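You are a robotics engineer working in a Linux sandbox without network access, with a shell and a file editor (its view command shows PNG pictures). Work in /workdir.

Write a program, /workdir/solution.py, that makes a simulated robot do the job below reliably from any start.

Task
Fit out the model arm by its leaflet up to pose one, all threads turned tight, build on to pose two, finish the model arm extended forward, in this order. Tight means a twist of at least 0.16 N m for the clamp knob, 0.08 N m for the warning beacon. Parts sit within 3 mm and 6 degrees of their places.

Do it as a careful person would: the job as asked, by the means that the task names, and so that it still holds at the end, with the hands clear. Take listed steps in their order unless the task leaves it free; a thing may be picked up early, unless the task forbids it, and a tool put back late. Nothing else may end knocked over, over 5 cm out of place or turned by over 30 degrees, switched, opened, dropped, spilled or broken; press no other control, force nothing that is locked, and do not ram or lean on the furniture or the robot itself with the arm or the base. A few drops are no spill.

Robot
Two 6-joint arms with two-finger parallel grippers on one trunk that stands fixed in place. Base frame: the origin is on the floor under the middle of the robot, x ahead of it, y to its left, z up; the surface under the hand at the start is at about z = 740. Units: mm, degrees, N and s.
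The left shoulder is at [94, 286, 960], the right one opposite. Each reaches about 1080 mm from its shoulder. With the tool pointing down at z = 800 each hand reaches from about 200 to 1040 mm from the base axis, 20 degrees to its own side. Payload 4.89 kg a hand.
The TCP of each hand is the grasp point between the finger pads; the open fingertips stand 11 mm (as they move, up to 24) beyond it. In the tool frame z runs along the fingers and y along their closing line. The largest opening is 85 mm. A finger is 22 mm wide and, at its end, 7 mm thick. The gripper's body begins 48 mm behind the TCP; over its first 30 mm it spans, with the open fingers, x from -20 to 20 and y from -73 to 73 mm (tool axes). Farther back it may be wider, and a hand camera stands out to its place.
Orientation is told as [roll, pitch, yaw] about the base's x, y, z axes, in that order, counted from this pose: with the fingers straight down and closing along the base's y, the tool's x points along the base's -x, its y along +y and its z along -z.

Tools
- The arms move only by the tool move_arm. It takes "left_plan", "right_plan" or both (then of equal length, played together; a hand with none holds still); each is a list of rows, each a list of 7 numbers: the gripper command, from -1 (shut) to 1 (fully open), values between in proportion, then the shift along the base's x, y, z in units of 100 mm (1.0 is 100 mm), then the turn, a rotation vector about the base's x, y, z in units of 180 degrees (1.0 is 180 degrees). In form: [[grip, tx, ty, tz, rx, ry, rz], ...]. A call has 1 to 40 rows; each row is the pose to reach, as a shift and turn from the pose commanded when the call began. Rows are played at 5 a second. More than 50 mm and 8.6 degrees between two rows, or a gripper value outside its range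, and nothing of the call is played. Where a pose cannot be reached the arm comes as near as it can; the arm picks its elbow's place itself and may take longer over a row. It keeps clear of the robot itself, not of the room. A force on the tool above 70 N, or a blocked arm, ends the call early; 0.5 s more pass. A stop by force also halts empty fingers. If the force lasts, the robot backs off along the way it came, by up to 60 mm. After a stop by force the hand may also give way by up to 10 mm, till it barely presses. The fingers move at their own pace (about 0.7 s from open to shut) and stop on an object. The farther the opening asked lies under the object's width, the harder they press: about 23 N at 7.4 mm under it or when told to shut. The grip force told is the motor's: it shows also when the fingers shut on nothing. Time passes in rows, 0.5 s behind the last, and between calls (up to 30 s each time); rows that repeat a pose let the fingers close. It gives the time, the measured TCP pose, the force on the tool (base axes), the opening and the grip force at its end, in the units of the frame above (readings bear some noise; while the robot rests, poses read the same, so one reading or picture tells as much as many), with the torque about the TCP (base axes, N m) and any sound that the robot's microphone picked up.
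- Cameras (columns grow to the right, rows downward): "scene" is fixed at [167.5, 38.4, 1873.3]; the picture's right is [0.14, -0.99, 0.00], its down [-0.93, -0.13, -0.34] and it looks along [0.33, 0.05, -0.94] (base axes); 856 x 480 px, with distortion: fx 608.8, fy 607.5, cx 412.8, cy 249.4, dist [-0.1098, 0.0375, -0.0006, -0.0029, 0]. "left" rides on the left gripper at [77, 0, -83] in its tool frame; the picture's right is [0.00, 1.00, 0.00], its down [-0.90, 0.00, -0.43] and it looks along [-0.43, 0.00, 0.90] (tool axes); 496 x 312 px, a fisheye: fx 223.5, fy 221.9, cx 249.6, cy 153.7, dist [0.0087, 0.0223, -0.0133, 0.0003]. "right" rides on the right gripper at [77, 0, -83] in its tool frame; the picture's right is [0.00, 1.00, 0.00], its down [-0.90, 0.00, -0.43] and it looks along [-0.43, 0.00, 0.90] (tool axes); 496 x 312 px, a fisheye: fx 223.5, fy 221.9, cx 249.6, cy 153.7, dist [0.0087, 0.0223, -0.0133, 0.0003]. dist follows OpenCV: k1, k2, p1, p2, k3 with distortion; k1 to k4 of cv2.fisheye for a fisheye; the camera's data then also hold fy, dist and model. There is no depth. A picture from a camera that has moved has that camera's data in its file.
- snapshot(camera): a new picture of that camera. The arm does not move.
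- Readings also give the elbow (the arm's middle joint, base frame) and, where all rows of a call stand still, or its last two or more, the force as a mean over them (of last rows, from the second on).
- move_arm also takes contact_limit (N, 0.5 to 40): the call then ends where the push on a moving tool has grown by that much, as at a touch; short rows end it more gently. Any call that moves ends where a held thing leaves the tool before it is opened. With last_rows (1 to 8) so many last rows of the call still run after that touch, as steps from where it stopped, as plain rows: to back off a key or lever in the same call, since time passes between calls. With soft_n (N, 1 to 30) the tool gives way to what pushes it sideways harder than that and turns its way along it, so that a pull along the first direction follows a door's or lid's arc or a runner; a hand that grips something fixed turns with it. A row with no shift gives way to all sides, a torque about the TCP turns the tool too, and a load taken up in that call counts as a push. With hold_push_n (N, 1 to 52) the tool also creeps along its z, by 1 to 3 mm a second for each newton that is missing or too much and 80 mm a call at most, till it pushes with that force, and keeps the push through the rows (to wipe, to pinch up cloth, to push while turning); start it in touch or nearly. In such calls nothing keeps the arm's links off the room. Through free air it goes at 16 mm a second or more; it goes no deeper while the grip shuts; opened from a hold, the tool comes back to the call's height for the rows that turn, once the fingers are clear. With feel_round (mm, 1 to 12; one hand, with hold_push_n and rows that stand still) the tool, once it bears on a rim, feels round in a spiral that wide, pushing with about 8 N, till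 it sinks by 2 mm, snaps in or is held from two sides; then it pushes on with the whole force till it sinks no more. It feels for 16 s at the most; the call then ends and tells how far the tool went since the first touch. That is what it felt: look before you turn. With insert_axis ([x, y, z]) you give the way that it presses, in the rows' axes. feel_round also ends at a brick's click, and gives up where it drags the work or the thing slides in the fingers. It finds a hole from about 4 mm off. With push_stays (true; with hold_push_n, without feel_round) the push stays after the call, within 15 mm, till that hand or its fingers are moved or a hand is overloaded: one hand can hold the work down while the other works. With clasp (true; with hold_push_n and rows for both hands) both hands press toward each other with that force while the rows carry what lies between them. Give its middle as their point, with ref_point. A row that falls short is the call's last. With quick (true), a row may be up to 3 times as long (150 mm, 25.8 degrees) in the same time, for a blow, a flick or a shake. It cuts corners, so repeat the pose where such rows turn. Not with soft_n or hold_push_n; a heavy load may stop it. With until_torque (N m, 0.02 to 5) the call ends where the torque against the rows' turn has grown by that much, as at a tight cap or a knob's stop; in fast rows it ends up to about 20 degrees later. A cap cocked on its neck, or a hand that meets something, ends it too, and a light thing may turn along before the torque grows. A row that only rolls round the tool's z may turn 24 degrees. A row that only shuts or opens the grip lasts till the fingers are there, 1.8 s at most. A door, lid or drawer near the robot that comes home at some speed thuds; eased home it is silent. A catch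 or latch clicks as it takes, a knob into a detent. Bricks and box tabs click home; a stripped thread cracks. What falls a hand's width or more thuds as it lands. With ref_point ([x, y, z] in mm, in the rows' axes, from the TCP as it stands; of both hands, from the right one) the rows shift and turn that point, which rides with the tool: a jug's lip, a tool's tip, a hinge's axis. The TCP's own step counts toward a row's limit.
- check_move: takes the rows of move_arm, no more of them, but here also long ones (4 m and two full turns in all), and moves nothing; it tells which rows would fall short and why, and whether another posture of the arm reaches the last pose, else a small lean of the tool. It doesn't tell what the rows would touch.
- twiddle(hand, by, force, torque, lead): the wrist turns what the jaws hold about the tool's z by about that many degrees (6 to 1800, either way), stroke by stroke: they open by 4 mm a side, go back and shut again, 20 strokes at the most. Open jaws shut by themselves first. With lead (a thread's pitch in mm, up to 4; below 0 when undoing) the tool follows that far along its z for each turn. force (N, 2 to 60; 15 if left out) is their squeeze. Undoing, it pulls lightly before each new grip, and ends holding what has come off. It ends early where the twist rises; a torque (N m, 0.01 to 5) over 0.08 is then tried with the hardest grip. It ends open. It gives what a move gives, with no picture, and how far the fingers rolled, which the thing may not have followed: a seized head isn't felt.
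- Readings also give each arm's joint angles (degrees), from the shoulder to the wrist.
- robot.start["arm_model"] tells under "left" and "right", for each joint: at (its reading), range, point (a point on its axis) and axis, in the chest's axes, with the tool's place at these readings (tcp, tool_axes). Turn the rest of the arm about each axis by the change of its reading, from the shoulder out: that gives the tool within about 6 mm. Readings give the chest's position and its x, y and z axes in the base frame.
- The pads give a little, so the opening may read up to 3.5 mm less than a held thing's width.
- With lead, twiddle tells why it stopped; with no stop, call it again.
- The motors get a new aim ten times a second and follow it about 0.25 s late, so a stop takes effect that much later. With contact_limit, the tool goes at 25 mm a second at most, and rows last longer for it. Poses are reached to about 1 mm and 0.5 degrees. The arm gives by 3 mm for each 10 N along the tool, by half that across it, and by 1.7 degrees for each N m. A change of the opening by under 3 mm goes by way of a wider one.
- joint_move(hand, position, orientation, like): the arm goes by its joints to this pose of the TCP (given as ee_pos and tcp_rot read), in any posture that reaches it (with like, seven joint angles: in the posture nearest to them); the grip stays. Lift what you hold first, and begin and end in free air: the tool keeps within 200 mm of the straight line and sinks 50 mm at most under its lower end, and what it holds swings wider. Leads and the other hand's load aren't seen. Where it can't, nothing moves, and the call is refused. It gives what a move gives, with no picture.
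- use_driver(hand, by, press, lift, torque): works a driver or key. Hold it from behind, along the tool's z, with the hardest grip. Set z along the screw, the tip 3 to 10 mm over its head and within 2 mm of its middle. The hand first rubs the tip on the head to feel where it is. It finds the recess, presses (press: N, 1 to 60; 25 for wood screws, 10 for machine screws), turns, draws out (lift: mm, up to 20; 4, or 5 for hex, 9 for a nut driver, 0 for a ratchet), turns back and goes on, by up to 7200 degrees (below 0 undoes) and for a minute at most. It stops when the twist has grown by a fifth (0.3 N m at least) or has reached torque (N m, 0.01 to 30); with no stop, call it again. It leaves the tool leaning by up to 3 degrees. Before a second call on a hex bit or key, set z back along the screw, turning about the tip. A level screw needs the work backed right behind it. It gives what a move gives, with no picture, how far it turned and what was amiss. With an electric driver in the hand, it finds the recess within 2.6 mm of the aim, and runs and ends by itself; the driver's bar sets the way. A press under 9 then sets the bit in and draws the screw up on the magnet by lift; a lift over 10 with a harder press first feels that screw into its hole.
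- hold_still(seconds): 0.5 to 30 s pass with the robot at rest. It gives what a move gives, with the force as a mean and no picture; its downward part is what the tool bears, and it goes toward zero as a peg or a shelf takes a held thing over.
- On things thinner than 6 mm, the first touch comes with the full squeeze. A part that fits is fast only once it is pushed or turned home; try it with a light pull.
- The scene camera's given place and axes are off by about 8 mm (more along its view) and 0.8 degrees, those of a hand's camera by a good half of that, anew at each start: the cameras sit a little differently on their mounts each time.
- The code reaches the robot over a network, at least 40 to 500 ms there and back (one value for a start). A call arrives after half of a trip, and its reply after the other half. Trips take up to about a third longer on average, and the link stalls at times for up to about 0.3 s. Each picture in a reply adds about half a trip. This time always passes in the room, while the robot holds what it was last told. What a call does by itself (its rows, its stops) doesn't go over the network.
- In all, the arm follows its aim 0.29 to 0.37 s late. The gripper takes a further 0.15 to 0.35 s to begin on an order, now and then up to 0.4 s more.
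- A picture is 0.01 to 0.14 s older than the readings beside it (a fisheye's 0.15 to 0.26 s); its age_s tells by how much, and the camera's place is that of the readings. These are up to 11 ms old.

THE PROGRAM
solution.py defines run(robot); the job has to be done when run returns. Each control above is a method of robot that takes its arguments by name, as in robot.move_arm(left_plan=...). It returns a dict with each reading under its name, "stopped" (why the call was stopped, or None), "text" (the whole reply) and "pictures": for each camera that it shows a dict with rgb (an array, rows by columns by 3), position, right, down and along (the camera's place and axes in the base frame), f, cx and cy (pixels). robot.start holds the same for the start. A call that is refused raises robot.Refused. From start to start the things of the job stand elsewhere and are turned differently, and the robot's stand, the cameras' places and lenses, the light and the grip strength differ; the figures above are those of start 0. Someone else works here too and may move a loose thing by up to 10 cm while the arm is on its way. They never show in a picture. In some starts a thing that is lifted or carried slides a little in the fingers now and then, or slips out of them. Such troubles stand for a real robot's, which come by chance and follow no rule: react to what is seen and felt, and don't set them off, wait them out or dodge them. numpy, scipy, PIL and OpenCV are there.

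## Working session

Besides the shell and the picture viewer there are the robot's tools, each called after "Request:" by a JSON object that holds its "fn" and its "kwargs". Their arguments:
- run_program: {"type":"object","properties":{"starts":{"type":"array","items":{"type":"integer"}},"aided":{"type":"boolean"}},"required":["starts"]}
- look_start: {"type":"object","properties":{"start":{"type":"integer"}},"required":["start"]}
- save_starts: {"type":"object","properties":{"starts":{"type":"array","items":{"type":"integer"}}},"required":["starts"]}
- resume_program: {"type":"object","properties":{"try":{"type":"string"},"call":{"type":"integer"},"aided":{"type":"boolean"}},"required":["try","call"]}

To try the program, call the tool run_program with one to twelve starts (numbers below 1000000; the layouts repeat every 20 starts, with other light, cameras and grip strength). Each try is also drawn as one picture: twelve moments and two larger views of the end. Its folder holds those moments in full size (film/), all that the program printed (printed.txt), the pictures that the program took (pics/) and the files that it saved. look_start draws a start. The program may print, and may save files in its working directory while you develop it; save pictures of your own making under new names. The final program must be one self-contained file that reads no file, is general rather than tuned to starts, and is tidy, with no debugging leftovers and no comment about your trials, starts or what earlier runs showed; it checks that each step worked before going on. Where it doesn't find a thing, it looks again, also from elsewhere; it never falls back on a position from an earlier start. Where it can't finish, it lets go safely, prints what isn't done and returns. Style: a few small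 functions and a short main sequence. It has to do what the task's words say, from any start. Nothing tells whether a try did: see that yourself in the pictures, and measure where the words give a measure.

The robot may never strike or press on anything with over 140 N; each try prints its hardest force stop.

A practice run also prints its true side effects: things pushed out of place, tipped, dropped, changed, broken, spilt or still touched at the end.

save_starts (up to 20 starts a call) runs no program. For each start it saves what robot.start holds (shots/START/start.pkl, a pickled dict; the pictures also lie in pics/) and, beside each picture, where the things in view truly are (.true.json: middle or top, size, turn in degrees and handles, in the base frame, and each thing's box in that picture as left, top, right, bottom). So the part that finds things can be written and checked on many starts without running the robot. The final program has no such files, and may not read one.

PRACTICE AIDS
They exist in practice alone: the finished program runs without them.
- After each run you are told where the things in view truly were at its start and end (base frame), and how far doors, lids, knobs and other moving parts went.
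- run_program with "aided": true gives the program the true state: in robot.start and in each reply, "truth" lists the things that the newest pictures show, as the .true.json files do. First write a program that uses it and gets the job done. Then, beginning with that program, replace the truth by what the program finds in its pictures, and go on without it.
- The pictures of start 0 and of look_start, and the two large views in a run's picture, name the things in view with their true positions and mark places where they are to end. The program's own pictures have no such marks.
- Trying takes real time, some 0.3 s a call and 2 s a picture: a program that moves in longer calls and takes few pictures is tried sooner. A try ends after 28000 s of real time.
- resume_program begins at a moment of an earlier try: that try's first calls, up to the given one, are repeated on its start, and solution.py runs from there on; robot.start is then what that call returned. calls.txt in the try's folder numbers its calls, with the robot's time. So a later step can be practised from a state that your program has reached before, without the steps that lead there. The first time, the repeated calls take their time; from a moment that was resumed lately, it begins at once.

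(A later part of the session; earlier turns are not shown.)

Request:
{"fn": "run_program", "kwargs": {"starts": [54,55,56,57,58,59,62,67,70,71,72,73], "aided": true}}

```text
start 54: the program ran to its end; ended at 1732 s after 848 calls; force stops 0; side effects: none; picture: runs/028_start54/film.png
truly, at the start (base frame, mm): clamp knob middle [640.0, 114.0, 750.0], turned -85.0 degrees; clamp knob middle [654.0, 259.0, 750.0], turned 55.0 degrees; warning beacon middle [798.0, 305.0, 760.0], turned -7.0 degrees; stop button middle [796.0, -157.0, 752.0], turned 156.0 degrees; red motor middle [663.0, -124.0, 758.0], turned 110.0 degrees; yellow motor middle [582.0, 59.0, 757.0], turned -92.0 degrees; white encoder middle [651.0, 200.0, 747.0], turned -174.0 degrees; green motor middle [658.0, 32.0, 754.0], turned -81.0 degrees; orange encoder middle [461.0, -247.0, 747.0], turned -2.0 degrees; blue motor middle [585.0, -22.0, 750.0], turned -71.0 degrees; force sensor middle [638.0, -270.0, 752.0], turned -147.0 degrees; model hand middle [732.0, -104.0, 763.0], turned -139.0 degrees; model arm wrist middle [788.0, 20.0, 1022.0], turned to -0.0 degrees (shut -100.0, open 100.0); model arm elbow middle [783.0, 23.0, 957.0], turned to 0.0 degrees (shut -30.0, open 135.0); model arm shoulder middle [766.0, 33.0, 871.0], turned to 0.0 degrees (shut -30.0, open 90.0); pose card middle [963.0, -212.0, 873.0], turned -97.0 degrees
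truly, at the end (base frame, mm): clamp knob middle [724.0, 168.0, 758.0], turned -80.0 degrees; clamp knob middle [724.0, -58.0, 758.0], turned -175.0 degrees; warning beacon middle [795.0, 158.0, 781.0], turned -101.0 degrees; stop button middle [813.0, -42.0, 772.0], turned -144.0 degrees; red motor middle [770.0, 96.0, 786.0], turned 0.0 degrees; yellow motor middle [720.0, 30.0, 830.0], turned -90.0 degrees; white encoder middle [694.0, 30.0, 830.0], turned 90.0 degrees; green motor middle [739.0, -49.0, 873.0], turned -90.0 degrees; orange encoder middle [713.0, -49.0, 873.0], turned 90.0 degrees; blue motor middle [763.0, -122.0, 829.0], turned -90.0 degrees; force sensor middle [785.0, -164.0, 831.0], turned 100.0 degrees; model hand middle [785.0, -191.0, 833.0], turned 0.0 degrees; yellow circuit card middle [625.0, -616.0, 787.0], turned -90.0 degrees; blue circuit card middle [625.0, -652.0, 787.0], turned -90.0 degrees; white circuit card middle [625.0, -687.0, 787.0], turned -90.0 degrees; green circuit card middle [625.0, -724.0, 787.0], turned -90.0 degrees
truly, parts that move: model arm wrist turns from -100 (shut) to 100 (open) degrees: -0 at the start, -33.4 to 0.3 on the way, -33.4 at the end; model arm elbow turns from -30 (shut) to 135 (open) degrees: 0 at the start, 0 to 59.1 on the way, 58.9 at the end; model arm shoulder turns from -30 (shut) to 90 (open) degrees: 0 at the start, 0 to 61.7 on the way, 61.7 at the end; model arm turret turns from -30 (shut) to 30 (open) degrees: -0 at the start, -0 to 30 on the way, 29.9 at the end
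skipped []

start 55: the program ran to its end; ended at 1473 s after 725 calls; force stops 0; side effects: none; picture: runs/028_start55/film.png
truly, at the start (base frame, mm): clamp knob middle [686.0, 252.0, 750.0], turned 116.0 degrees; clamp knob middle [554.0, 128.0, 750.0], turned 75.0 degrees; warning beacon middle [744.0, 319.0, 760.0], turned 111.0 degrees; stop button middle [622.0, -152.0, 752.0], turned -39.0 degrees; red motor middle [792.0, 247.0, 758.0], turned 89.0 degrees; yellow motor middle [656.0, 136.0, 757.0], turned -88.0 degrees; white encoder middle [711.0, -269.0, 747.0], turned -90.0 degrees; green motor middle [654.0, 17.0, 754.0], turned -123.0 degrees; orange encoder middle [550.0, -65.0, 747.0], turned 138.0 degrees; blue motor middle [633.0, -61.0, 750.0], turned -78.0 degrees; force sensor middle [656.0, -290.0, 752.0], turned -89.0 degrees; model hand middle [687.0, -170.0, 763.0], turned 92.0 degrees; model arm elbow middle [783.0, 23.0, 957.0], turned to 0.0 degrees (shut -30.0, open 135.0); model arm wrist middle [788.0, 20.0, 1022.0], turned to -0.0 degrees (shut -100.0, open 100.0); model arm shoulder middle [766.0, 33.0, 871.0], turned to 0.0 degrees (shut -30.0, open 90.0); model arm turret middle [759.0, 37.0, 808.0], turned to -0.0 degrees (shut -30.0, open 30.0)
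truly, at the end (base frame, mm): clamp knob middle [724.0, 168.0, 758.0], turned 122.0 degrees; clamp knob middle [724.0, -58.0, 758.0], turned -156.0 degrees; warning beacon middle [795.0, 158.0, 781.0], turned 85.0 degrees; stop button middle [813.0, -42.0, 772.0], turned 21.0 degrees; red motor middle [770.0, 96.0, 786.0], turned 0.0 degrees; yellow motor middle [720.0, 31.0, 830.0], turned -90.0 degrees; white encoder middle [694.0, 31.0, 830.0], turned -90.0 degrees; green motor middle [738.0, -49.0, 873.0], turned -90.0 degrees; orange encoder middle [713.0, -49.0, 873.0], turned 90.0 degrees; blue motor middle [763.0, -122.0, 829.0], turned -90.0 degrees; force sensor middle [784.0, -164.0, 831.0], turned 0.0 degrees; model hand middle [784.0, -191.0, 833.0], turned 180.0 degrees; yellow circuit card middle [625.0, -616.0, 787.0], turned -90.0 degrees; blue circuit card middle [625.0, -652.0, 787.0], turned -90.0 degrees; white circuit card middle [625.0, -687.0, 787.0], turned -90.0 degrees; green circuit card middle [625.0, -724.0, 787.0], turned -90.0 degrees
truly, parts that move: model arm elbow turns from -30 (shut) to 135 (open) degrees: 0 at the start, 0 to 59.3 on the way, 59.2 at the end; model arm wrist turns from -100 (shut) to 100 (open) degrees: -0 at the start, -34 to 0.4 on the way, -34 at the end; model arm shoulder turns from -30 (shut) to 90 (open) degrees: 0 at the start, -0.1 to 61.7 on the way, 61.7 at the end; model arm turret turns from -30 (shut) to 30 (open) degrees: -0 at the start, -0 to 30 on the way, 29.7 at the end
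skipped []

start 56: the program ran to its end; ended at 2149 s after 1165 calls; force stops 0; side effects: none; picture: runs/028_start56/film.png
truly, at the start (base frame, mm): clamp knob middle [574.0, 215.0, 750.0], turned -18.0 degrees; clamp knob middle [502.0, 445.0, 750.0], turned 129.0 degrees; warning beacon middle [640.0, 456.0, 760.0], turned -172.0 degrees; stop button middle [728.0, -187.0, 752.0], turned 102.0 degrees; red motor middle [439.0, 67.0, 758.0], turned 47.0 degrees; yellow motor middle [606.0, 305.0, 757.0], turned -127.0 degrees; white encoder middle [508.0, 47.0, 747.0], turned -119.0 degrees; green motor middle [583.0, 160.0, 754.0], turned -96.0 degrees; orange encoder middle [758.0, -130.0, 747.0], turned -38.0 degrees; blue motor middle [614.0, -7.0, 750.0], turned -126.0 degrees; force sensor middle [629.0, -80.0, 752.0], turned -68.0 degrees; model hand middle [751.0, -63.0, 763.0], turned -100.0 degrees; model arm wrist middle [738.0, 119.0, 1022.0], turned to -0.0 degrees (shut -100.0, open 100.0); model arm elbow middle [733.0, 122.0, 957.0], turned to 0.0 degrees (shut -30.0, open 135.0); model arm shoulder middle [716.0, 132.0, 871.0], turned to 0.0 degrees (shut -30.0, open 90.0); model arm turret middle [709.0, 136.0, 808.0], turned to -0.0 degrees (shut -30.0, open 30.0)
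truly, at the end (base frame, mm): clamp knob middle [674.0, 42.0, 758.0], turned 62.0 degrees; clamp knob middle [674.0, 268.0, 758.0], turned 137.0 degrees; warning beacon middle [745.0, 258.0, 781.0], turned 176.0 degrees; stop button middle [763.0, 58.0, 772.0], turned 161.0 degrees; red motor middle [697.0, 242.0, 773.0], turned -67.0 degrees; yellow motor middle [670.0, 130.0, 830.0], turned -91.0 degrees; white encoder middle [644.0, 131.0, 830.0], turned -91.0 degrees; green motor middle [688.0, 51.0, 873.0], turned -91.0 degrees; orange encoder middle [662.0, 52.0, 873.0], turned 90.0 degrees; blue motor middle [712.0, -22.0, 830.0], turned -90.0 degrees; force sensor middle [733.0, -64.0, 831.0], turned 140.0 degrees; model hand middle [733.0, -92.0, 832.0], turned -1.0 degrees; yellow circuit card middle [575.0, -517.0, 787.0], turned -90.0 degrees; blue circuit card middle [575.0, -553.0, 787.0], turned -90.0 degrees; white circuit card middle [575.0, -587.0, 787.0], turned -90.0 degrees; green circuit card middle [575.0, -625.0, 787.0], turned -90.0 degrees
truly, parts that move: model arm wrist turns from -100 (shut) to 100 (open) degrees: -0 at the start, -31.7 to 0.3 on the way, -31.2 at the end; model arm elbow turns from -30 (shut) to 135 (open) degrees: 0 at the start, 0 to 59.3 on the way, 59.2 at the end; model arm shoulder turns from -30 (shut) to 90 (open) degrees: 0 at the start, 0 to 61.1 on the way, 61.1 at the end; model arm turret turns from -30 (shut) to 30 (open) degrees: -0 at the start, -0 to 30 on the way, 29.5 at the end
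skipped ['red motor']

start 57: the program ran to its end; ended at 2090 s after 1138 calls; force stops 0; side effects: none; picture: runs/028_start57/film.png
truly, at the start (base frame, mm): clamp knob middle [454.0, 131.0, 750.0], turned 104.0 degrees; clamp knob middle [424.0, 49.0, 750.0], turned 41.0 degrees; warning beacon middle [612.0, 361.0, 760.0], turned -11.0 degrees; stop button middle [622.0, -236.0, 752.0], turned 124.0 degrees; red motor middle [514.0, 316.0, 758.0], turned 49.0 degrees; yellow motor middle [540.0, 154.0, 757.0], turned -115.0 degrees; white encoder middle [482.0, -366.0, 747.0], turned 5.0 degrees; green motor middle [542.0, 42.0, 754.0], turned -110.0 degrees; orange encoder middle [641.0, -145.0, 747.0], turned -179.0 degrees; blue motor middle [577.0, -147.0, 750.0], turned -101.0 degrees; force sensor middle [539.0, -66.0, 752.0], turned 79.0 degrees; model hand middle [348.0, -143.0, 763.0], turned 133.0 degrees; model arm wrist middle [688.0, 20.0, 1022.0], turned to -0.0 degrees (shut -100.0, open 100.0); model arm elbow middle [683.0, 23.0, 957.0], turned to 0.0 degrees (shut -30.0, open 135.0); model arm shoulder middle [666.0, 33.0, 871.0], turned to 0.0 degrees (shut -30.0, open 90.0); model arm turret middle [659.0, 37.0, 808.0], turned to -0.0 degrees (shut -30.0, open 30.0)
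truly, at the end (base frame, mm): clamp knob middle [622.0, 32.0, 858.0], turned 134.0 degrees; clamp knob middle [624.0, 168.0, 758.0], turned 51.0 degrees; warning beacon middle [695.0, 158.0, 781.0], turned -53.0 degrees; stop button middle [713.0, -42.0, 772.0], turned -76.0 degrees; red motor middle [670.0, 96.0, 786.0], turned 90.0 degrees; yellow motor middle [620.0, 31.0, 830.0], turned -90.0 degrees; white encoder middle [594.0, 31.0, 830.0], turned 90.0 degrees; green motor middle [638.0, -49.0, 873.0], turned -90.0 degrees; orange encoder middle [612.0, -49.0, 873.0], turned -90.0 degrees; blue motor middle [662.0, -122.0, 829.0], turned -90.0 degrees; force sensor middle [683.0, -164.0, 831.0], turned 0.0 degrees; model hand middle [683.0, -192.0, 832.0], turned 180.0 degrees; yellow circuit card middle [525.0, -616.0, 787.0], turned -90.0 degrees; blue circuit card middle [525.0, -652.0, 787.0], turned -90.0 degrees; white circuit card middle [525.0, -687.0, 787.0], turned -90.0 degrees; green circuit card middle [525.0, -724.0, 787.0], turned -90.0 degrees
truly, parts that move: model arm wrist turns from -100 (shut) to 100 (open) degrees: -0 at the start, -33.3 to 0.3 on the way, -33.3 at the end; model arm elbow turns from -30 (shut) to 135 (open) degrees: 0 at the start, -0.1 to 58.8 on the way, 58.8 at the end; model arm shoulder turns from -30 (shut) to 90 (open) degrees: 0 at the start, 0 to 61.8 on the way, 61.8 at the end; model arm turret turns from -30 (shut) to 30 (open) degrees: -0 at the start, -0 to 30 on the way, 29.5 at the end
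skipped ['front clamp knob']

start 58: the program ran to its end; ended at 1336 s after 748 calls; force stops 0; side effects: none; picture: runs/028_start58/film.png
truly, at the start (base frame, mm): clamp knob middle [486.0, 202.0, 750.0], turned -99.0 degrees; clamp knob middle [623.0, 339.0, 750.0], turned 136.0 degrees; warning beacon middle [498.0, 307.0, 760.0], turned -58.0 degrees; stop button middle [619.0, -379.0, 752.0], turned 157.0 degrees; red motor middle [415.0, 227.0, 758.0], turned 130.0 degrees; yellow motor middle [532.0, 135.0, 757.0], turned -103.0 degrees; white encoder middle [458.0, -70.0, 747.0], turned -130.0 degrees; green motor middle [545.0, 64.0, 754.0], turned -103.0 degrees; orange encoder middle [529.0, -84.0, 747.0], turned 153.0 degrees; blue motor middle [498.0, -142.0, 750.0], turned -111.0 degrees; force sensor middle [542.0, -228.0, 752.0], turned -51.0 degrees; model hand middle [671.0, -189.0, 763.0], turned 0.0 degrees; model arm wrist middle [688.0, -31.0, 1022.0], turned to -0.0 degrees (shut -100.0, open 100.0); model arm elbow middle [683.0, -28.0, 957.0], turned to 0.0 degrees (shut -30.0, open 135.0); model arm shoulder middle [666.0, -18.0, 871.0], turned to 0.0 degrees (shut -30.0, open 90.0); model arm turret middle [659.0, -14.0, 808.0], turned to -0.0 degrees (shut -30.0, open 30.0)
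truly, at the end (base frame, mm): clamp knob middle [624.0, 118.0, 758.0], turned -98.0 degrees; clamp knob middle [624.0, -108.0, 758.0], turned -98.0 degrees; warning beacon middle [695.0, 108.0, 781.0], turned -99.0 degrees; stop button middle [713.0, -92.0, 772.0], turned -143.0 degrees; red motor middle [670.0, 46.0, 786.0], turned -180.0 degrees; yellow motor middle [620.0, -20.0, 830.0], turned -90.0 degrees; white encoder middle [594.0, -20.0, 830.0], turned -90.0 degrees; green motor middle [638.0, -99.0, 873.0], turned -90.0 degrees; orange encoder middle [613.0, -99.0, 873.0], turned -90.0 degrees; blue motor middle [663.0, -174.0, 833.0], turned -90.0 degrees; force sensor middle [684.0, -217.0, 836.0], turned 101.0 degrees; model hand middle [684.0, -244.0, 838.0], turned 180.0 degrees; yellow circuit card middle [525.0, -667.0, 787.0], turned -90.0 degrees; blue circuit card middle [525.0, -703.0, 787.0], turned -90.0 degrees; white circuit card middle [525.0, -737.0, 787.0], turned -90.0 degrees; red tape gun middle [544.0, 689.0, 769.0], turned 10.0 degrees
truly, parts that move: model arm wrist turns from -100 (shut) to 100 (open) degrees: -0 at the start, -32.4 to 0.3 on the way, -32.4 at the end; model arm elbow turns from -30 (shut) to 135 (open) degrees: 0 at the start, 0 to 56.3 on the way, 56.2 at the end; model arm shoulder turns from -30 (shut) to 90 (open) degrees: 0 at the start, 0 to 61.7 on the way, 61.7 at the end; model arm turret turns from -30 (shut) to 30 (open) degrees: -0 at the start, -0 to 30 on the way, 29.7 at the end
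skipped []

start 59: the program ran to its end; ended at 1530 s after 745 calls; force stops 0; side effects: none; picture: runs/028_start59/film.png
truly, at the start (base frame, mm): clamp knob middle [541.0, 238.0, 750.0], turned -138.0 degrees; clamp knob middle [643.0, 328.0, 750.0], turned -51.0 degrees; warning beacon middle [609.0, 237.0, 760.0], turned -49.0 degrees; stop button middle [547.0, -244.0, 752.0], turned 25.0 degrees; red motor middle [422.0, 365.0, 758.0], turned 17.0 degrees; yellow motor middle [481.0, 99.0, 757.0], turned -71.0 degrees; white encoder middle [518.0, 36.0, 747.0], turned 95.0 degrees; green motor middle [536.0, -23.0, 754.0], turned -93.0 degrees; orange encoder middle [648.0, -119.0, 747.0], turned -91.0 degrees; blue motor middle [559.0, -132.0, 750.0], turned -99.0 degrees; force sensor middle [410.0, -108.0, 752.0], turned -177.0 degrees; model hand middle [550.0, -341.0, 763.0], turned 136.0 degrees; model arm wrist middle [688.0, 19.0, 1022.0], turned to -0.0 degrees (shut -100.0, open 100.0); model arm elbow middle [683.0, 22.0, 957.0], turned to 0.0 degrees (shut -30.0, open 135.0); model arm shoulder middle [666.0, 32.0, 871.0], turned to 0.0 degrees (shut -30.0, open 90.0); arm leaflet middle [882.0, 309.0, 873.0], turned -94.0 degrees
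truly, at the end (base frame, mm): clamp knob middle [624.0, 168.0, 758.0], turned -129.0 degrees; clamp knob middle [624.0, -58.0, 758.0], turned -152.0 degrees; warning beacon middle [695.0, 158.0, 781.0], turned -90.0 degrees; stop button middle [713.0, -42.0, 772.0], turned 24.0 degrees; red motor middle [670.0, 96.0, 786.0], turned -90.0 degrees; yellow motor middle [620.0, 30.0, 830.0], turned -90.0 degrees; white encoder middle [594.0, 30.0, 830.0], turned 90.0 degrees; green motor middle [639.0, -49.0, 874.0], turned -90.0 degrees; orange encoder middle [613.0, -49.0, 874.0], turned -90.0 degrees; blue motor middle [663.0, -122.0, 830.0], turned -90.0 degrees; force sensor middle [685.0, -164.0, 832.0], turned -120.0 degrees; model hand middle [685.0, -191.0, 833.0], turned 180.0 degrees; yellow circuit card middle [525.0, -617.0, 787.0], turned -90.0 degrees; blue circuit card middle [525.0, -653.0, 787.0], turned -90.0 degrees; white circuit card middle [525.0, -687.0, 787.0], turned -90.0 degrees; green circuit card middle [525.0, -725.0, 787.0], turned -90.0 degrees
truly, parts that move: model arm wrist turns from -100 (shut) to 100 (open) degrees: -0 at the start, -32.7 to 0.3 on the way, -32.7 at the end; model arm elbow turns from -30 (shut) to 135 (open) degrees: 0 at the start, 0 to 59.8 on the way, 59.8 at the end; model arm shoulder turns from -30 (shut) to 90 (open) degrees: 0 at the start, 0 to 60.9 on the way, 60.9 at the end; model arm turret turns from -30 (shut) to 30 (open) degrees: -0 at the start, -0 to 30 on the way, 30 at the end
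skipped []

start 62: the program ran to its end; ended at 1302 s after 632 calls; force stops 0; side effects: none; picture: runs/028_start62/film.png
truly, at the start (base frame, mm): clamp knob middle [746.0, 186.0, 750.0], turned 77.0 degrees; clamp knob middle [496.0, 229.0, 750.0], turned 89.0 degrees; warning beacon middle [599.0, 131.0, 760.0], turned 31.0 degrees; stop button middle [591.0, -359.0, 752.0], turned 4.0 degrees; red motor middle [695.0, 281.0, 758.0], turned 71.0 degrees; yellow motor middle [579.0, 57.0, 757.0], turned -115.0 degrees; white encoder middle [716.0, -258.0, 747.0], turned 165.0 degrees; green motor middle [527.0, -15.0, 754.0], turned -66.0 degrees; orange encoder middle [446.0, -235.0, 747.0], turned -16.0 degrees; blue motor middle [583.0, -128.0, 750.0], turned -121.0 degrees; force sensor middle [681.0, -345.0, 752.0], turned 105.0 degrees; model hand middle [511.0, -214.0, 763.0], turned -61.0 degrees; model arm wrist middle [738.0, -31.0, 1022.0], turned to -0.0 degrees (shut -100.0, open 100.0); model arm elbow middle [733.0, -28.0, 957.0], turned to 0.0 degrees (shut -30.0, open 135.0); model arm shoulder middle [716.0, -18.0, 871.0], turned to 0.0 degrees (shut -30.0, open 90.0); model arm turret middle [709.0, -14.0, 808.0], turned to -0.0 degrees (shut -30.0, open 30.0)
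truly, at the end (base frame, mm): clamp knob middle [674.0, -108.0, 758.0], turned -156.0 degrees; clamp knob middle [674.0, 118.0, 758.0], turned 89.0 degrees; warning beacon middle [745.0, 108.0, 781.0], turned -11.0 degrees; stop button middle [763.0, -92.0, 772.0], turned 95.0 degrees; red motor middle [720.0, 46.0, 786.0], turned 0.0 degrees; yellow motor middle [670.0, -20.0, 830.0], turned -90.0 degrees; white encoder middle [644.0, -20.0, 830.0], turned -90.0 degrees; green motor middle [688.0, -98.0, 875.0], turned -90.0 degrees; orange encoder middle [663.0, -98.0, 875.0], turned -90.0 degrees; blue motor middle [713.0, -173.0, 835.0], turned -90.0 degrees; force sensor middle [734.0, -215.0, 838.0], turned 0.0 degrees; model hand middle [734.0, -242.0, 840.0], turned 0.0 degrees; yellow circuit card middle [575.0, -667.0, 787.0], turned -90.0 degrees; blue circuit card middle [575.0, -703.0, 787.0], turned -90.0 degrees; white circuit card middle [575.0, -737.0, 787.0], turned -90.0 degrees; red tape gun middle [594.0, 689.0, 769.0], turned 10.0 degrees
truly, parts that move: model arm wrist turns from -100 (shut) to 100 (open) degrees: -0 at the start, -32.4 to 0.3 on the way, -32.2 at the end; model arm elbow turns from -30 (shut) to 135 (open) degrees: 0 at the start, 0 to 58.4 on the way, 58.2 at the end; model arm shoulder turns from -30 (shut) to 90 (open) degrees: 0 at the start, 0 to 59.8 on the way, 59.8 at the end; model arm turret turns from -30 (shut) to 30 (open) degrees: -0 at the start, -0 to 30 on the way, 29.8 at the end
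skipped []

start 67: the program ran to its end; ended at 1740 s after 856 calls; force stops 0; side effects: none; picture: runs/028_start67/film.png
truly, at the start (base frame, mm): clamp knob middle [876.0, 120.0, 750.0], turned 67.0 degrees; clamp knob middle [782.0, 136.0, 750.0], turned 125.0 degrees; warning beacon middle [695.0, 155.0, 760.0], turned 115.0 degrees; stop button middle [676.0, -388.0, 752.0], turned -171.0 degrees; red motor middle [682.0, 85.0, 758.0], turned -144.0 degrees; yellow motor middle [671.0, -19.0, 757.0], turned -101.0 degrees; white encoder middle [724.0, -207.0, 747.0], turned 94.0 degrees; green motor middle [663.0, -110.0, 754.0], turned -112.0 degrees; orange encoder middle [796.0, -257.0, 747.0], turned -114.0 degrees; blue motor middle [648.0, -170.0, 750.0], turned -81.0 degrees; force sensor middle [552.0, -211.0, 752.0], turned 156.0 degrees; model hand middle [818.0, -370.0, 763.0], turned 62.0 degrees; model arm wrist middle [839.0, -80.0, 1022.0], turned to -0.0 degrees (shut -100.0, open 100.0); model arm elbow middle [833.0, -77.0, 957.0], turned to 0.0 degrees (shut -30.0, open 135.0); model arm shoulder middle [816.0, -67.0, 871.0], turned to 0.0 degrees (shut -30.0, open 90.0); pose card middle [994.0, -393.0, 873.0], turned -90.0 degrees
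truly, at the end (base frame, mm): clamp knob middle [774.0, -158.0, 758.0], turned 118.0 degrees; clamp knob middle [774.0, 68.0, 758.0], turned 133.0 degrees; warning beacon middle [845.0, 58.0, 781.0], turned 45.0 degrees; stop button middle [863.0, -142.0, 772.0], turned -111.0 degrees; red motor middle [820.0, -4.0, 786.0], turned -90.0 degrees; yellow motor middle [770.0, -70.0, 830.0], turned -90.0 degrees; white encoder middle [744.0, -70.0, 830.0], turned 90.0 degrees; green motor middle [789.0, -148.0, 875.0], turned -90.0 degrees; orange encoder middle [763.0, -148.0, 875.0], turned -90.0 degrees; blue motor middle [814.0, -221.0, 832.0], turned -90.0 degrees; force sensor middle [835.0, -263.0, 834.0], turned 180.0 degrees; model hand middle [835.0, -290.0, 835.0], turned 0.0 degrees
truly, parts that move: model arm wrist turns from -100 (shut) to 100 (open) degrees: -0 at the start, -33.2 to 0.3 on the way, -33.2 at the end; model arm elbow turns from -30 (shut) to 135 (open) degrees: 0 at the start, 0 to 60.3 on the way, 60.3 at the end; model arm shoulder turns from -30 (shut) to 90 (open) degrees: 0 at the start, 0 to 60.1 on the way, 60.1 at the end; model arm turret turns from -30 (shut) to 30 (open) degrees: -0 at the start, -0 to 30 on the way, 30 at the end
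skipped []

start 70: the program ran to its end; ended at 1720 s after 854 calls; force stops 0; side effects: none; picture: runs/028_start70/film.png
truly, at the start (base frame, mm): clamp knob middle [442.0, 221.0, 750.0], turned 126.0 degrees; clamp knob middle [543.0, 411.0, 750.0], turned 67.0 degrees; warning beacon middle [673.0, 413.0, 760.0], turned -140.0 degrees; stop button middle [614.0, -231.0, 752.0], turned -7.0 degrees; red motor middle [467.0, 372.0, 758.0], turned 20.0 degrees; yellow motor middle [524.0, 208.0, 757.0], turned -107.0 degrees; white encoder middle [530.0, -207.0, 747.0], turned -128.0 degrees; green motor middle [532.0, 64.0, 754.0], turned -77.0 degrees; orange encoder middle [678.0, -276.0, 747.0], turned 174.0 degrees; blue motor middle [441.0, 60.0, 750.0], turned -114.0 degrees; force sensor middle [380.0, -86.0, 752.0], turned -11.0 degrees; model hand middle [578.0, -115.0, 763.0], turned 106.0 degrees; model arm wrist middle [688.0, 70.0, 1022.0], turned to -0.0 degrees (shut -100.0, open 100.0); model arm elbow middle [683.0, 73.0, 957.0], turned to 0.0 degrees (shut -30.0, open 135.0); model arm shoulder middle [666.0, 83.0, 871.0], turned to 0.0 degrees (shut -30.0, open 90.0); model arm turret middle [659.0, 87.0, 808.0], turned to -0.0 degrees (shut -30.0, open 30.0)
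truly, at the end (base frame, mm): clamp knob middle [624.0, -8.0, 758.0], turned -111.0 degrees; clamp knob middle [624.0, 218.0, 758.0], turned 68.0 degrees; warning beacon middle [695.0, 208.0, 781.0], turned -165.0 degrees; red motor middle [670.0, 146.0, 786.0], turned 180.0 degrees; yellow motor middle [620.0, 81.0, 830.0], turned -90.0 degrees; white encoder middle [594.0, 81.0, 830.0], turned 90.0 degrees; green motor middle [638.0, 1.0, 873.0], turned -90.0 degrees; orange encoder middle [612.0, 1.0, 873.0], turned -90.0 degrees; blue motor middle [662.0, -73.0, 830.0], turned -90.0 degrees; force sensor middle [684.0, -115.0, 832.0], turned 86.0 degrees; model hand middle [683.0, -142.0, 834.0], turned 180.0 degrees; yellow circuit card middle [525.0, -566.0, 787.0], turned -90.0 degrees; blue circuit card middle [525.0, -602.0, 787.0], turned -90.0 degrees; white circuit card middle [525.0, -637.0, 787.0], turned -90.0 degrees; green circuit card middle [525.0, -674.0, 787.0], turned -90.0 degrees; card stand middle [525.0, -635.0, 753.0], turned -90.0 degrees
truly, parts that move: model arm wrist turns from -100 (shut) to 100 (open) degrees: -0 at the start, -32.7 to 0.3 on the way, -32.7 at the end; model arm elbow turns from -30 (shut) to 135 (open) degrees: 0 at the start, 0 to 58.2 on the way, 58.1 at the end; model arm shoulder turns from -30 (shut) to 90 (open) degrees: 0 at the start, 0 to 61.7 on the way, 61.7 at the end; model arm turret turns from -30 (shut) to 30 (open) degrees: -0 at the start, -0 to 30 on the way, 29.6 at the end
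skipped []

start 71: the program ran to its end; ended at 1479 s after 738 calls; force stops 0; side effects: none; picture: runs/028_start71/film.png
truly, at the start (base frame, mm): clamp knob middle [801.0, 351.0, 750.0], turned 60.0 degrees; clamp knob middle [601.0, 355.0, 750.0], turned 89.0 degrees; warning beacon middle [698.0, 459.0, 760.0], turned 62.0 degrees; stop button middle [787.0, -214.0, 752.0], turned -76.0 degrees; red motor middle [772.0, 431.0, 758.0], turned 118.0 degrees; yellow motor middle [649.0, 265.0, 757.0], turned -69.0 degrees; white encoder middle [486.0, -254.0, 747.0], turned 8.0 degrees; green motor middle [595.0, 120.0, 754.0], turned -113.0 degrees; orange encoder middle [753.0, -142.0, 747.0], turned -72.0 degrees; blue motor middle [614.0, -2.0, 750.0], turned -114.0 degrees; force sensor middle [732.0, -46.0, 752.0], turned -39.0 degrees; model hand middle [685.0, -322.0, 763.0], turned 17.0 degrees; model arm wrist middle [788.0, 120.0, 1022.0], turned to -0.0 degrees (shut -100.0, open 100.0); model arm elbow middle [783.0, 123.0, 957.0], turned to 0.0 degrees (shut -30.0, open 135.0); model arm shoulder middle [766.0, 133.0, 871.0], turned to 0.0 degrees (shut -30.0, open 90.0); yellow circuit card middle [625.0, -516.0, 787.0], turned -90.0 degrees
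truly, at the end (base frame, mm): clamp knob middle [724.0, 42.0, 758.0], turned -172.0 degrees; clamp knob middle [724.0, 268.0, 758.0], turned 97.0 degrees; warning beacon middle [795.0, 258.0, 781.0], turned 35.0 degrees; stop button middle [813.0, 58.0, 772.0], turned -15.0 degrees; red motor middle [770.0, 196.0, 786.0], turned 0.0 degrees; yellow motor middle [720.0, 131.0, 830.0], turned -90.0 degrees; white encoder middle [694.0, 131.0, 830.0], turned 90.0 degrees; green motor middle [738.0, 52.0, 874.0], turned -90.0 degrees; orange encoder middle [712.0, 52.0, 874.0], turned 89.0 degrees; blue motor middle [762.0, -22.0, 832.0], turned -90.0 degrees; force sensor middle [783.0, -65.0, 834.0], turned 109.0 degrees; model hand middle [783.0, -92.0, 836.0], turned 180.0 degrees; yellow circuit card middle [625.0, -516.0, 787.0], turned -90.0 degrees; blue circuit card middle [625.0, -552.0, 787.0], turned -90.0 degrees; white circuit card middle [625.0, -587.0, 787.0], turned -90.0 degrees; green circuit card middle [625.0, -624.0, 787.0], turned -90.0 degrees
truly, parts that move: model arm wrist turns from -100 (shut) to 100 (open) degrees: -0 at the start, -31.9 to 0.3 on the way, -31.9 at the end; model arm elbow turns from -30 (shut) to 135 (open) degrees: 0 at the start, 0 to 58.6 on the way, 58.5 at the end; model arm shoulder turns from -30 (shut) to 90 (open) degrees: 0 at the start, 0 to 60.7 on the way, 60.7 at the end; model arm turret turns from -30 (shut) to 30 (open) degrees: -0 at the start, -0 to 30 on the way, 29.5 at the end
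skipped []

start 72: the program ran to its end; ended at 1865 s after 890 calls; force stops 0; side effects: none; picture: runs/028_start72/film.png
truly, at the start (base frame, mm): clamp knob middle [570.0, 240.0, 750.0], turned -148.0 degrees; clamp knob middle [528.0, 141.0, 750.0], turned -147.0 degrees; warning beacon middle [662.0, 295.0, 760.0], turned 144.0 degrees; stop button middle [690.0, -209.0, 752.0], turned -90.0 degrees; red motor middle [658.0, 198.0, 758.0], turned 12.0 degrees; yellow motor middle [527.0, 59.0, 757.0], turned -77.0 degrees; white encoder middle [416.0, 5.0, 747.0], turned -150.0 degrees; green motor middle [515.0, -14.0, 754.0], turned -61.0 degrees; orange encoder middle [581.0, -252.0, 747.0], turned 64.0 degrees; blue motor middle [540.0, -119.0, 750.0], turned -110.0 degrees; force sensor middle [431.0, -183.0, 752.0], turned 162.0 degrees; model hand middle [402.0, -96.0, 763.0], turned 50.0 degrees; model arm elbow middle [683.0, -28.0, 957.0], turned to 0.0 degrees (shut -30.0, open 135.0); model arm wrist middle [688.0, -31.0, 1022.0], turned to -0.0 degrees (shut -100.0, open 100.0); model arm shoulder middle [666.0, -18.0, 871.0], turned to 0.0 degrees (shut -30.0, open 90.0); model arm turret middle [659.0, -14.0, 808.0], turned to -0.0 degrees (shut -30.0, open 30.0)
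truly, at the end (base frame, mm): clamp knob middle [624.0, -108.0, 758.0], turned -26.0 degrees; clamp knob middle [624.0, 118.0, 758.0], turned -147.0 degrees; warning beacon middle [695.0, 108.0, 781.0], turned 82.0 degrees; stop button middle [713.0, -92.0, 772.0], turned -9.0 degrees; red motor middle [670.0, 46.0, 786.0], turned -90.0 degrees; yellow motor middle [620.0, -20.0, 830.0], turned -89.0 degrees; white encoder middle [594.0, -20.0, 830.0], turned -90.0 degrees; green motor middle [639.0, -99.0, 872.0], turned -90.0 degrees; orange encoder middle [613.0, -99.0, 872.0], turned 90.0 degrees; blue motor middle [664.0, -173.0, 829.0], turned -90.0 degrees; force sensor middle [685.0, -215.0, 833.0], turned -93.0 degrees; model hand middle [685.0, -242.0, 835.0], turned 180.0 degrees; yellow circuit card middle [525.0, -667.0, 787.0], turned -90.0 degrees; blue circuit card middle [525.0, -703.0, 787.0], turned -90.0 degrees; white circuit card middle [525.0, -737.0, 787.0], turned -90.0 degrees; red tape gun middle [544.0, 689.0, 769.0], turned 10.0 degrees
truly, parts that move: model arm elbow turns from -30 (shut) to 135 (open) degrees: 0 at the start, 0 to 58.8 on the way, 58.6 at the end; model arm wrist turns from -100 (shut) to 100 (open) degrees: -0 at the start, -35.5 to 0.3 on the way, -35.5 at the end; model arm shoulder turns from -30 (shut) to 90 (open) degrees: 0 at the start, 0 to 61.9 on the way, 61.9 at the end; model arm turret turns from -30 (shut) to 30 (open) degrees: -0 at the start, -0 to 30 on the way, 30 at the end
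skipped []

start 73: the program ran to its end; ended at 1977 s after 1119 calls; force stops 0; side effects: none; picture: runs/028_start73/film.png
truly, at the start (base frame, mm): clamp knob middle [662.0, 284.0, 750.0], turned -161.0 degrees; clamp knob middle [648.0, 381.0, 750.0], turned -18.0 degrees; warning beacon middle [526.0, 156.0, 760.0], turned -41.0 degrees; stop button middle [679.0, -245.0, 752.0], turned 144.0 degrees; red motor middle [445.0, 90.0, 758.0], turned 179.0 degrees; yellow motor middle [603.0, 146.0, 757.0], turned -122.0 degrees; white encoder middle [493.0, -55.0, 747.0], turned -70.0 degrees; green motor middle [561.0, 66.0, 754.0], turned -116.0 degrees; orange encoder middle [713.0, -77.0, 747.0], turned -40.0 degrees; blue motor middle [627.0, -107.0, 750.0], turned -85.0 degrees; force sensor middle [551.0, -313.0, 752.0], turned 20.0 degrees; model hand middle [629.0, -370.0, 763.0], turned -132.0 degrees; model arm wrist middle [738.0, 69.0, 1022.0], turned to -0.0 degrees (shut -100.0, open 100.0); model arm elbow middle [733.0, 72.0, 957.0], turned to 0.0 degrees (shut -30.0, open 135.0); model arm shoulder middle [716.0, 82.0, 871.0], turned to 0.0 degrees (shut -30.0, open 90.0); model arm turret middle [709.0, 86.0, 808.0], turned to -0.0 degrees (shut -30.0, open 30.0)
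truly, at the end (base frame, mm): clamp knob middle [674.0, 218.0, 758.0], turned -157.0 degrees; clamp knob middle [674.0, -8.0, 758.0], turned -153.0 degrees; warning beacon middle [745.0, 208.0, 781.0], turned -70.0 degrees; stop button middle [763.0, 8.0, 772.0], turned -156.0 degrees; red motor middle [720.0, 146.0, 786.0], turned 90.0 degrees; yellow motor middle [670.0, 80.0, 830.0], turned -90.0 degrees; white encoder middle [644.0, 80.0, 830.0], turned -90.0 degrees; green motor middle [688.0, 0.0, 871.0], turned -90.0 degrees; orange encoder middle [663.0, 0.0, 871.0], turned -90.0 degrees; blue motor middle [713.0, -70.0, 823.0], turned -90.0 degrees; force sensor middle [735.0, -112.0, 821.0], turned -26.0 degrees; model hand middle [735.0, -140.0, 820.0], turned 180.0 degrees; yellow circuit card middle [575.0, -567.0, 787.0], turned -90.0 degrees; blue circuit card middle [575.0, -603.0, 787.0], turned -90.0 degrees; white circuit card middle [575.0, -637.0, 787.0], turned -90.0 degrees; green circuit card middle [575.0, -675.0, 787.0], turned -90.0 degrees
truly, parts that move: model arm wrist turns from -100 (shut) to 100 (open) degrees: -0 at the start, -32.1 to 0.3 on the way, -31.6 at the end; model arm elbow turns from -30 (shut) to 135 (open) degrees: 0 at the start, 0 to 61.6 on the way, 61.6 at the end; model arm shoulder turns from -30 (shut) to 90 (open) degrees: 0 at the start, 0 to 62.7 on the way, 62.7 at the end; model arm turret turns from -30 (shut) to 30 (open) degrees: -0 at the start, -0 to 30 on the way, 29.9 at the end
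skipped []
```

```bash
cd /workdir && cp final_027.py solution.py && cmp final.py final_027.py && wc solution.py && ls
```

```text
 1792 11090 89779 solution.py
ba.py
basepar.pkl
basepar2.pkl
build.sh
cal.pkl
dev.py
devdrop.py
devlog.py
devtrace.py
discs.pkl
drops19.pkl
e.py
e1.py
ed.py
ev.py
exp.py
final.py
final_027.py
fit0.py
fitbase.py
fitparts.py
geo0.py
joints.pkl
last.sh
lib0.py
lib1.py
main.py
mk.sh
mkcal.py
mkdrops.py
mkexp.py
mkjoints.py
mkseats.py
mont.py
o0.txt
o1.txt
off0.pkl
old.py
out.txt
pics
runs
seats.pkl
shots
solution.py
src
src_016
src_017
src_018
src_019
src_020
src_025
src_027
start0
t.py
t10.py
t11.py
t12.py
t13.py
t14.py
t15.py
t16.py
t17.py
t18.py
t19.py
t2.py
t20.py
t3.py
t4.py
t5.py
t6.py
t7.py
t8.py
t9.py
v
wr2.pkl
wrists.pkl
```

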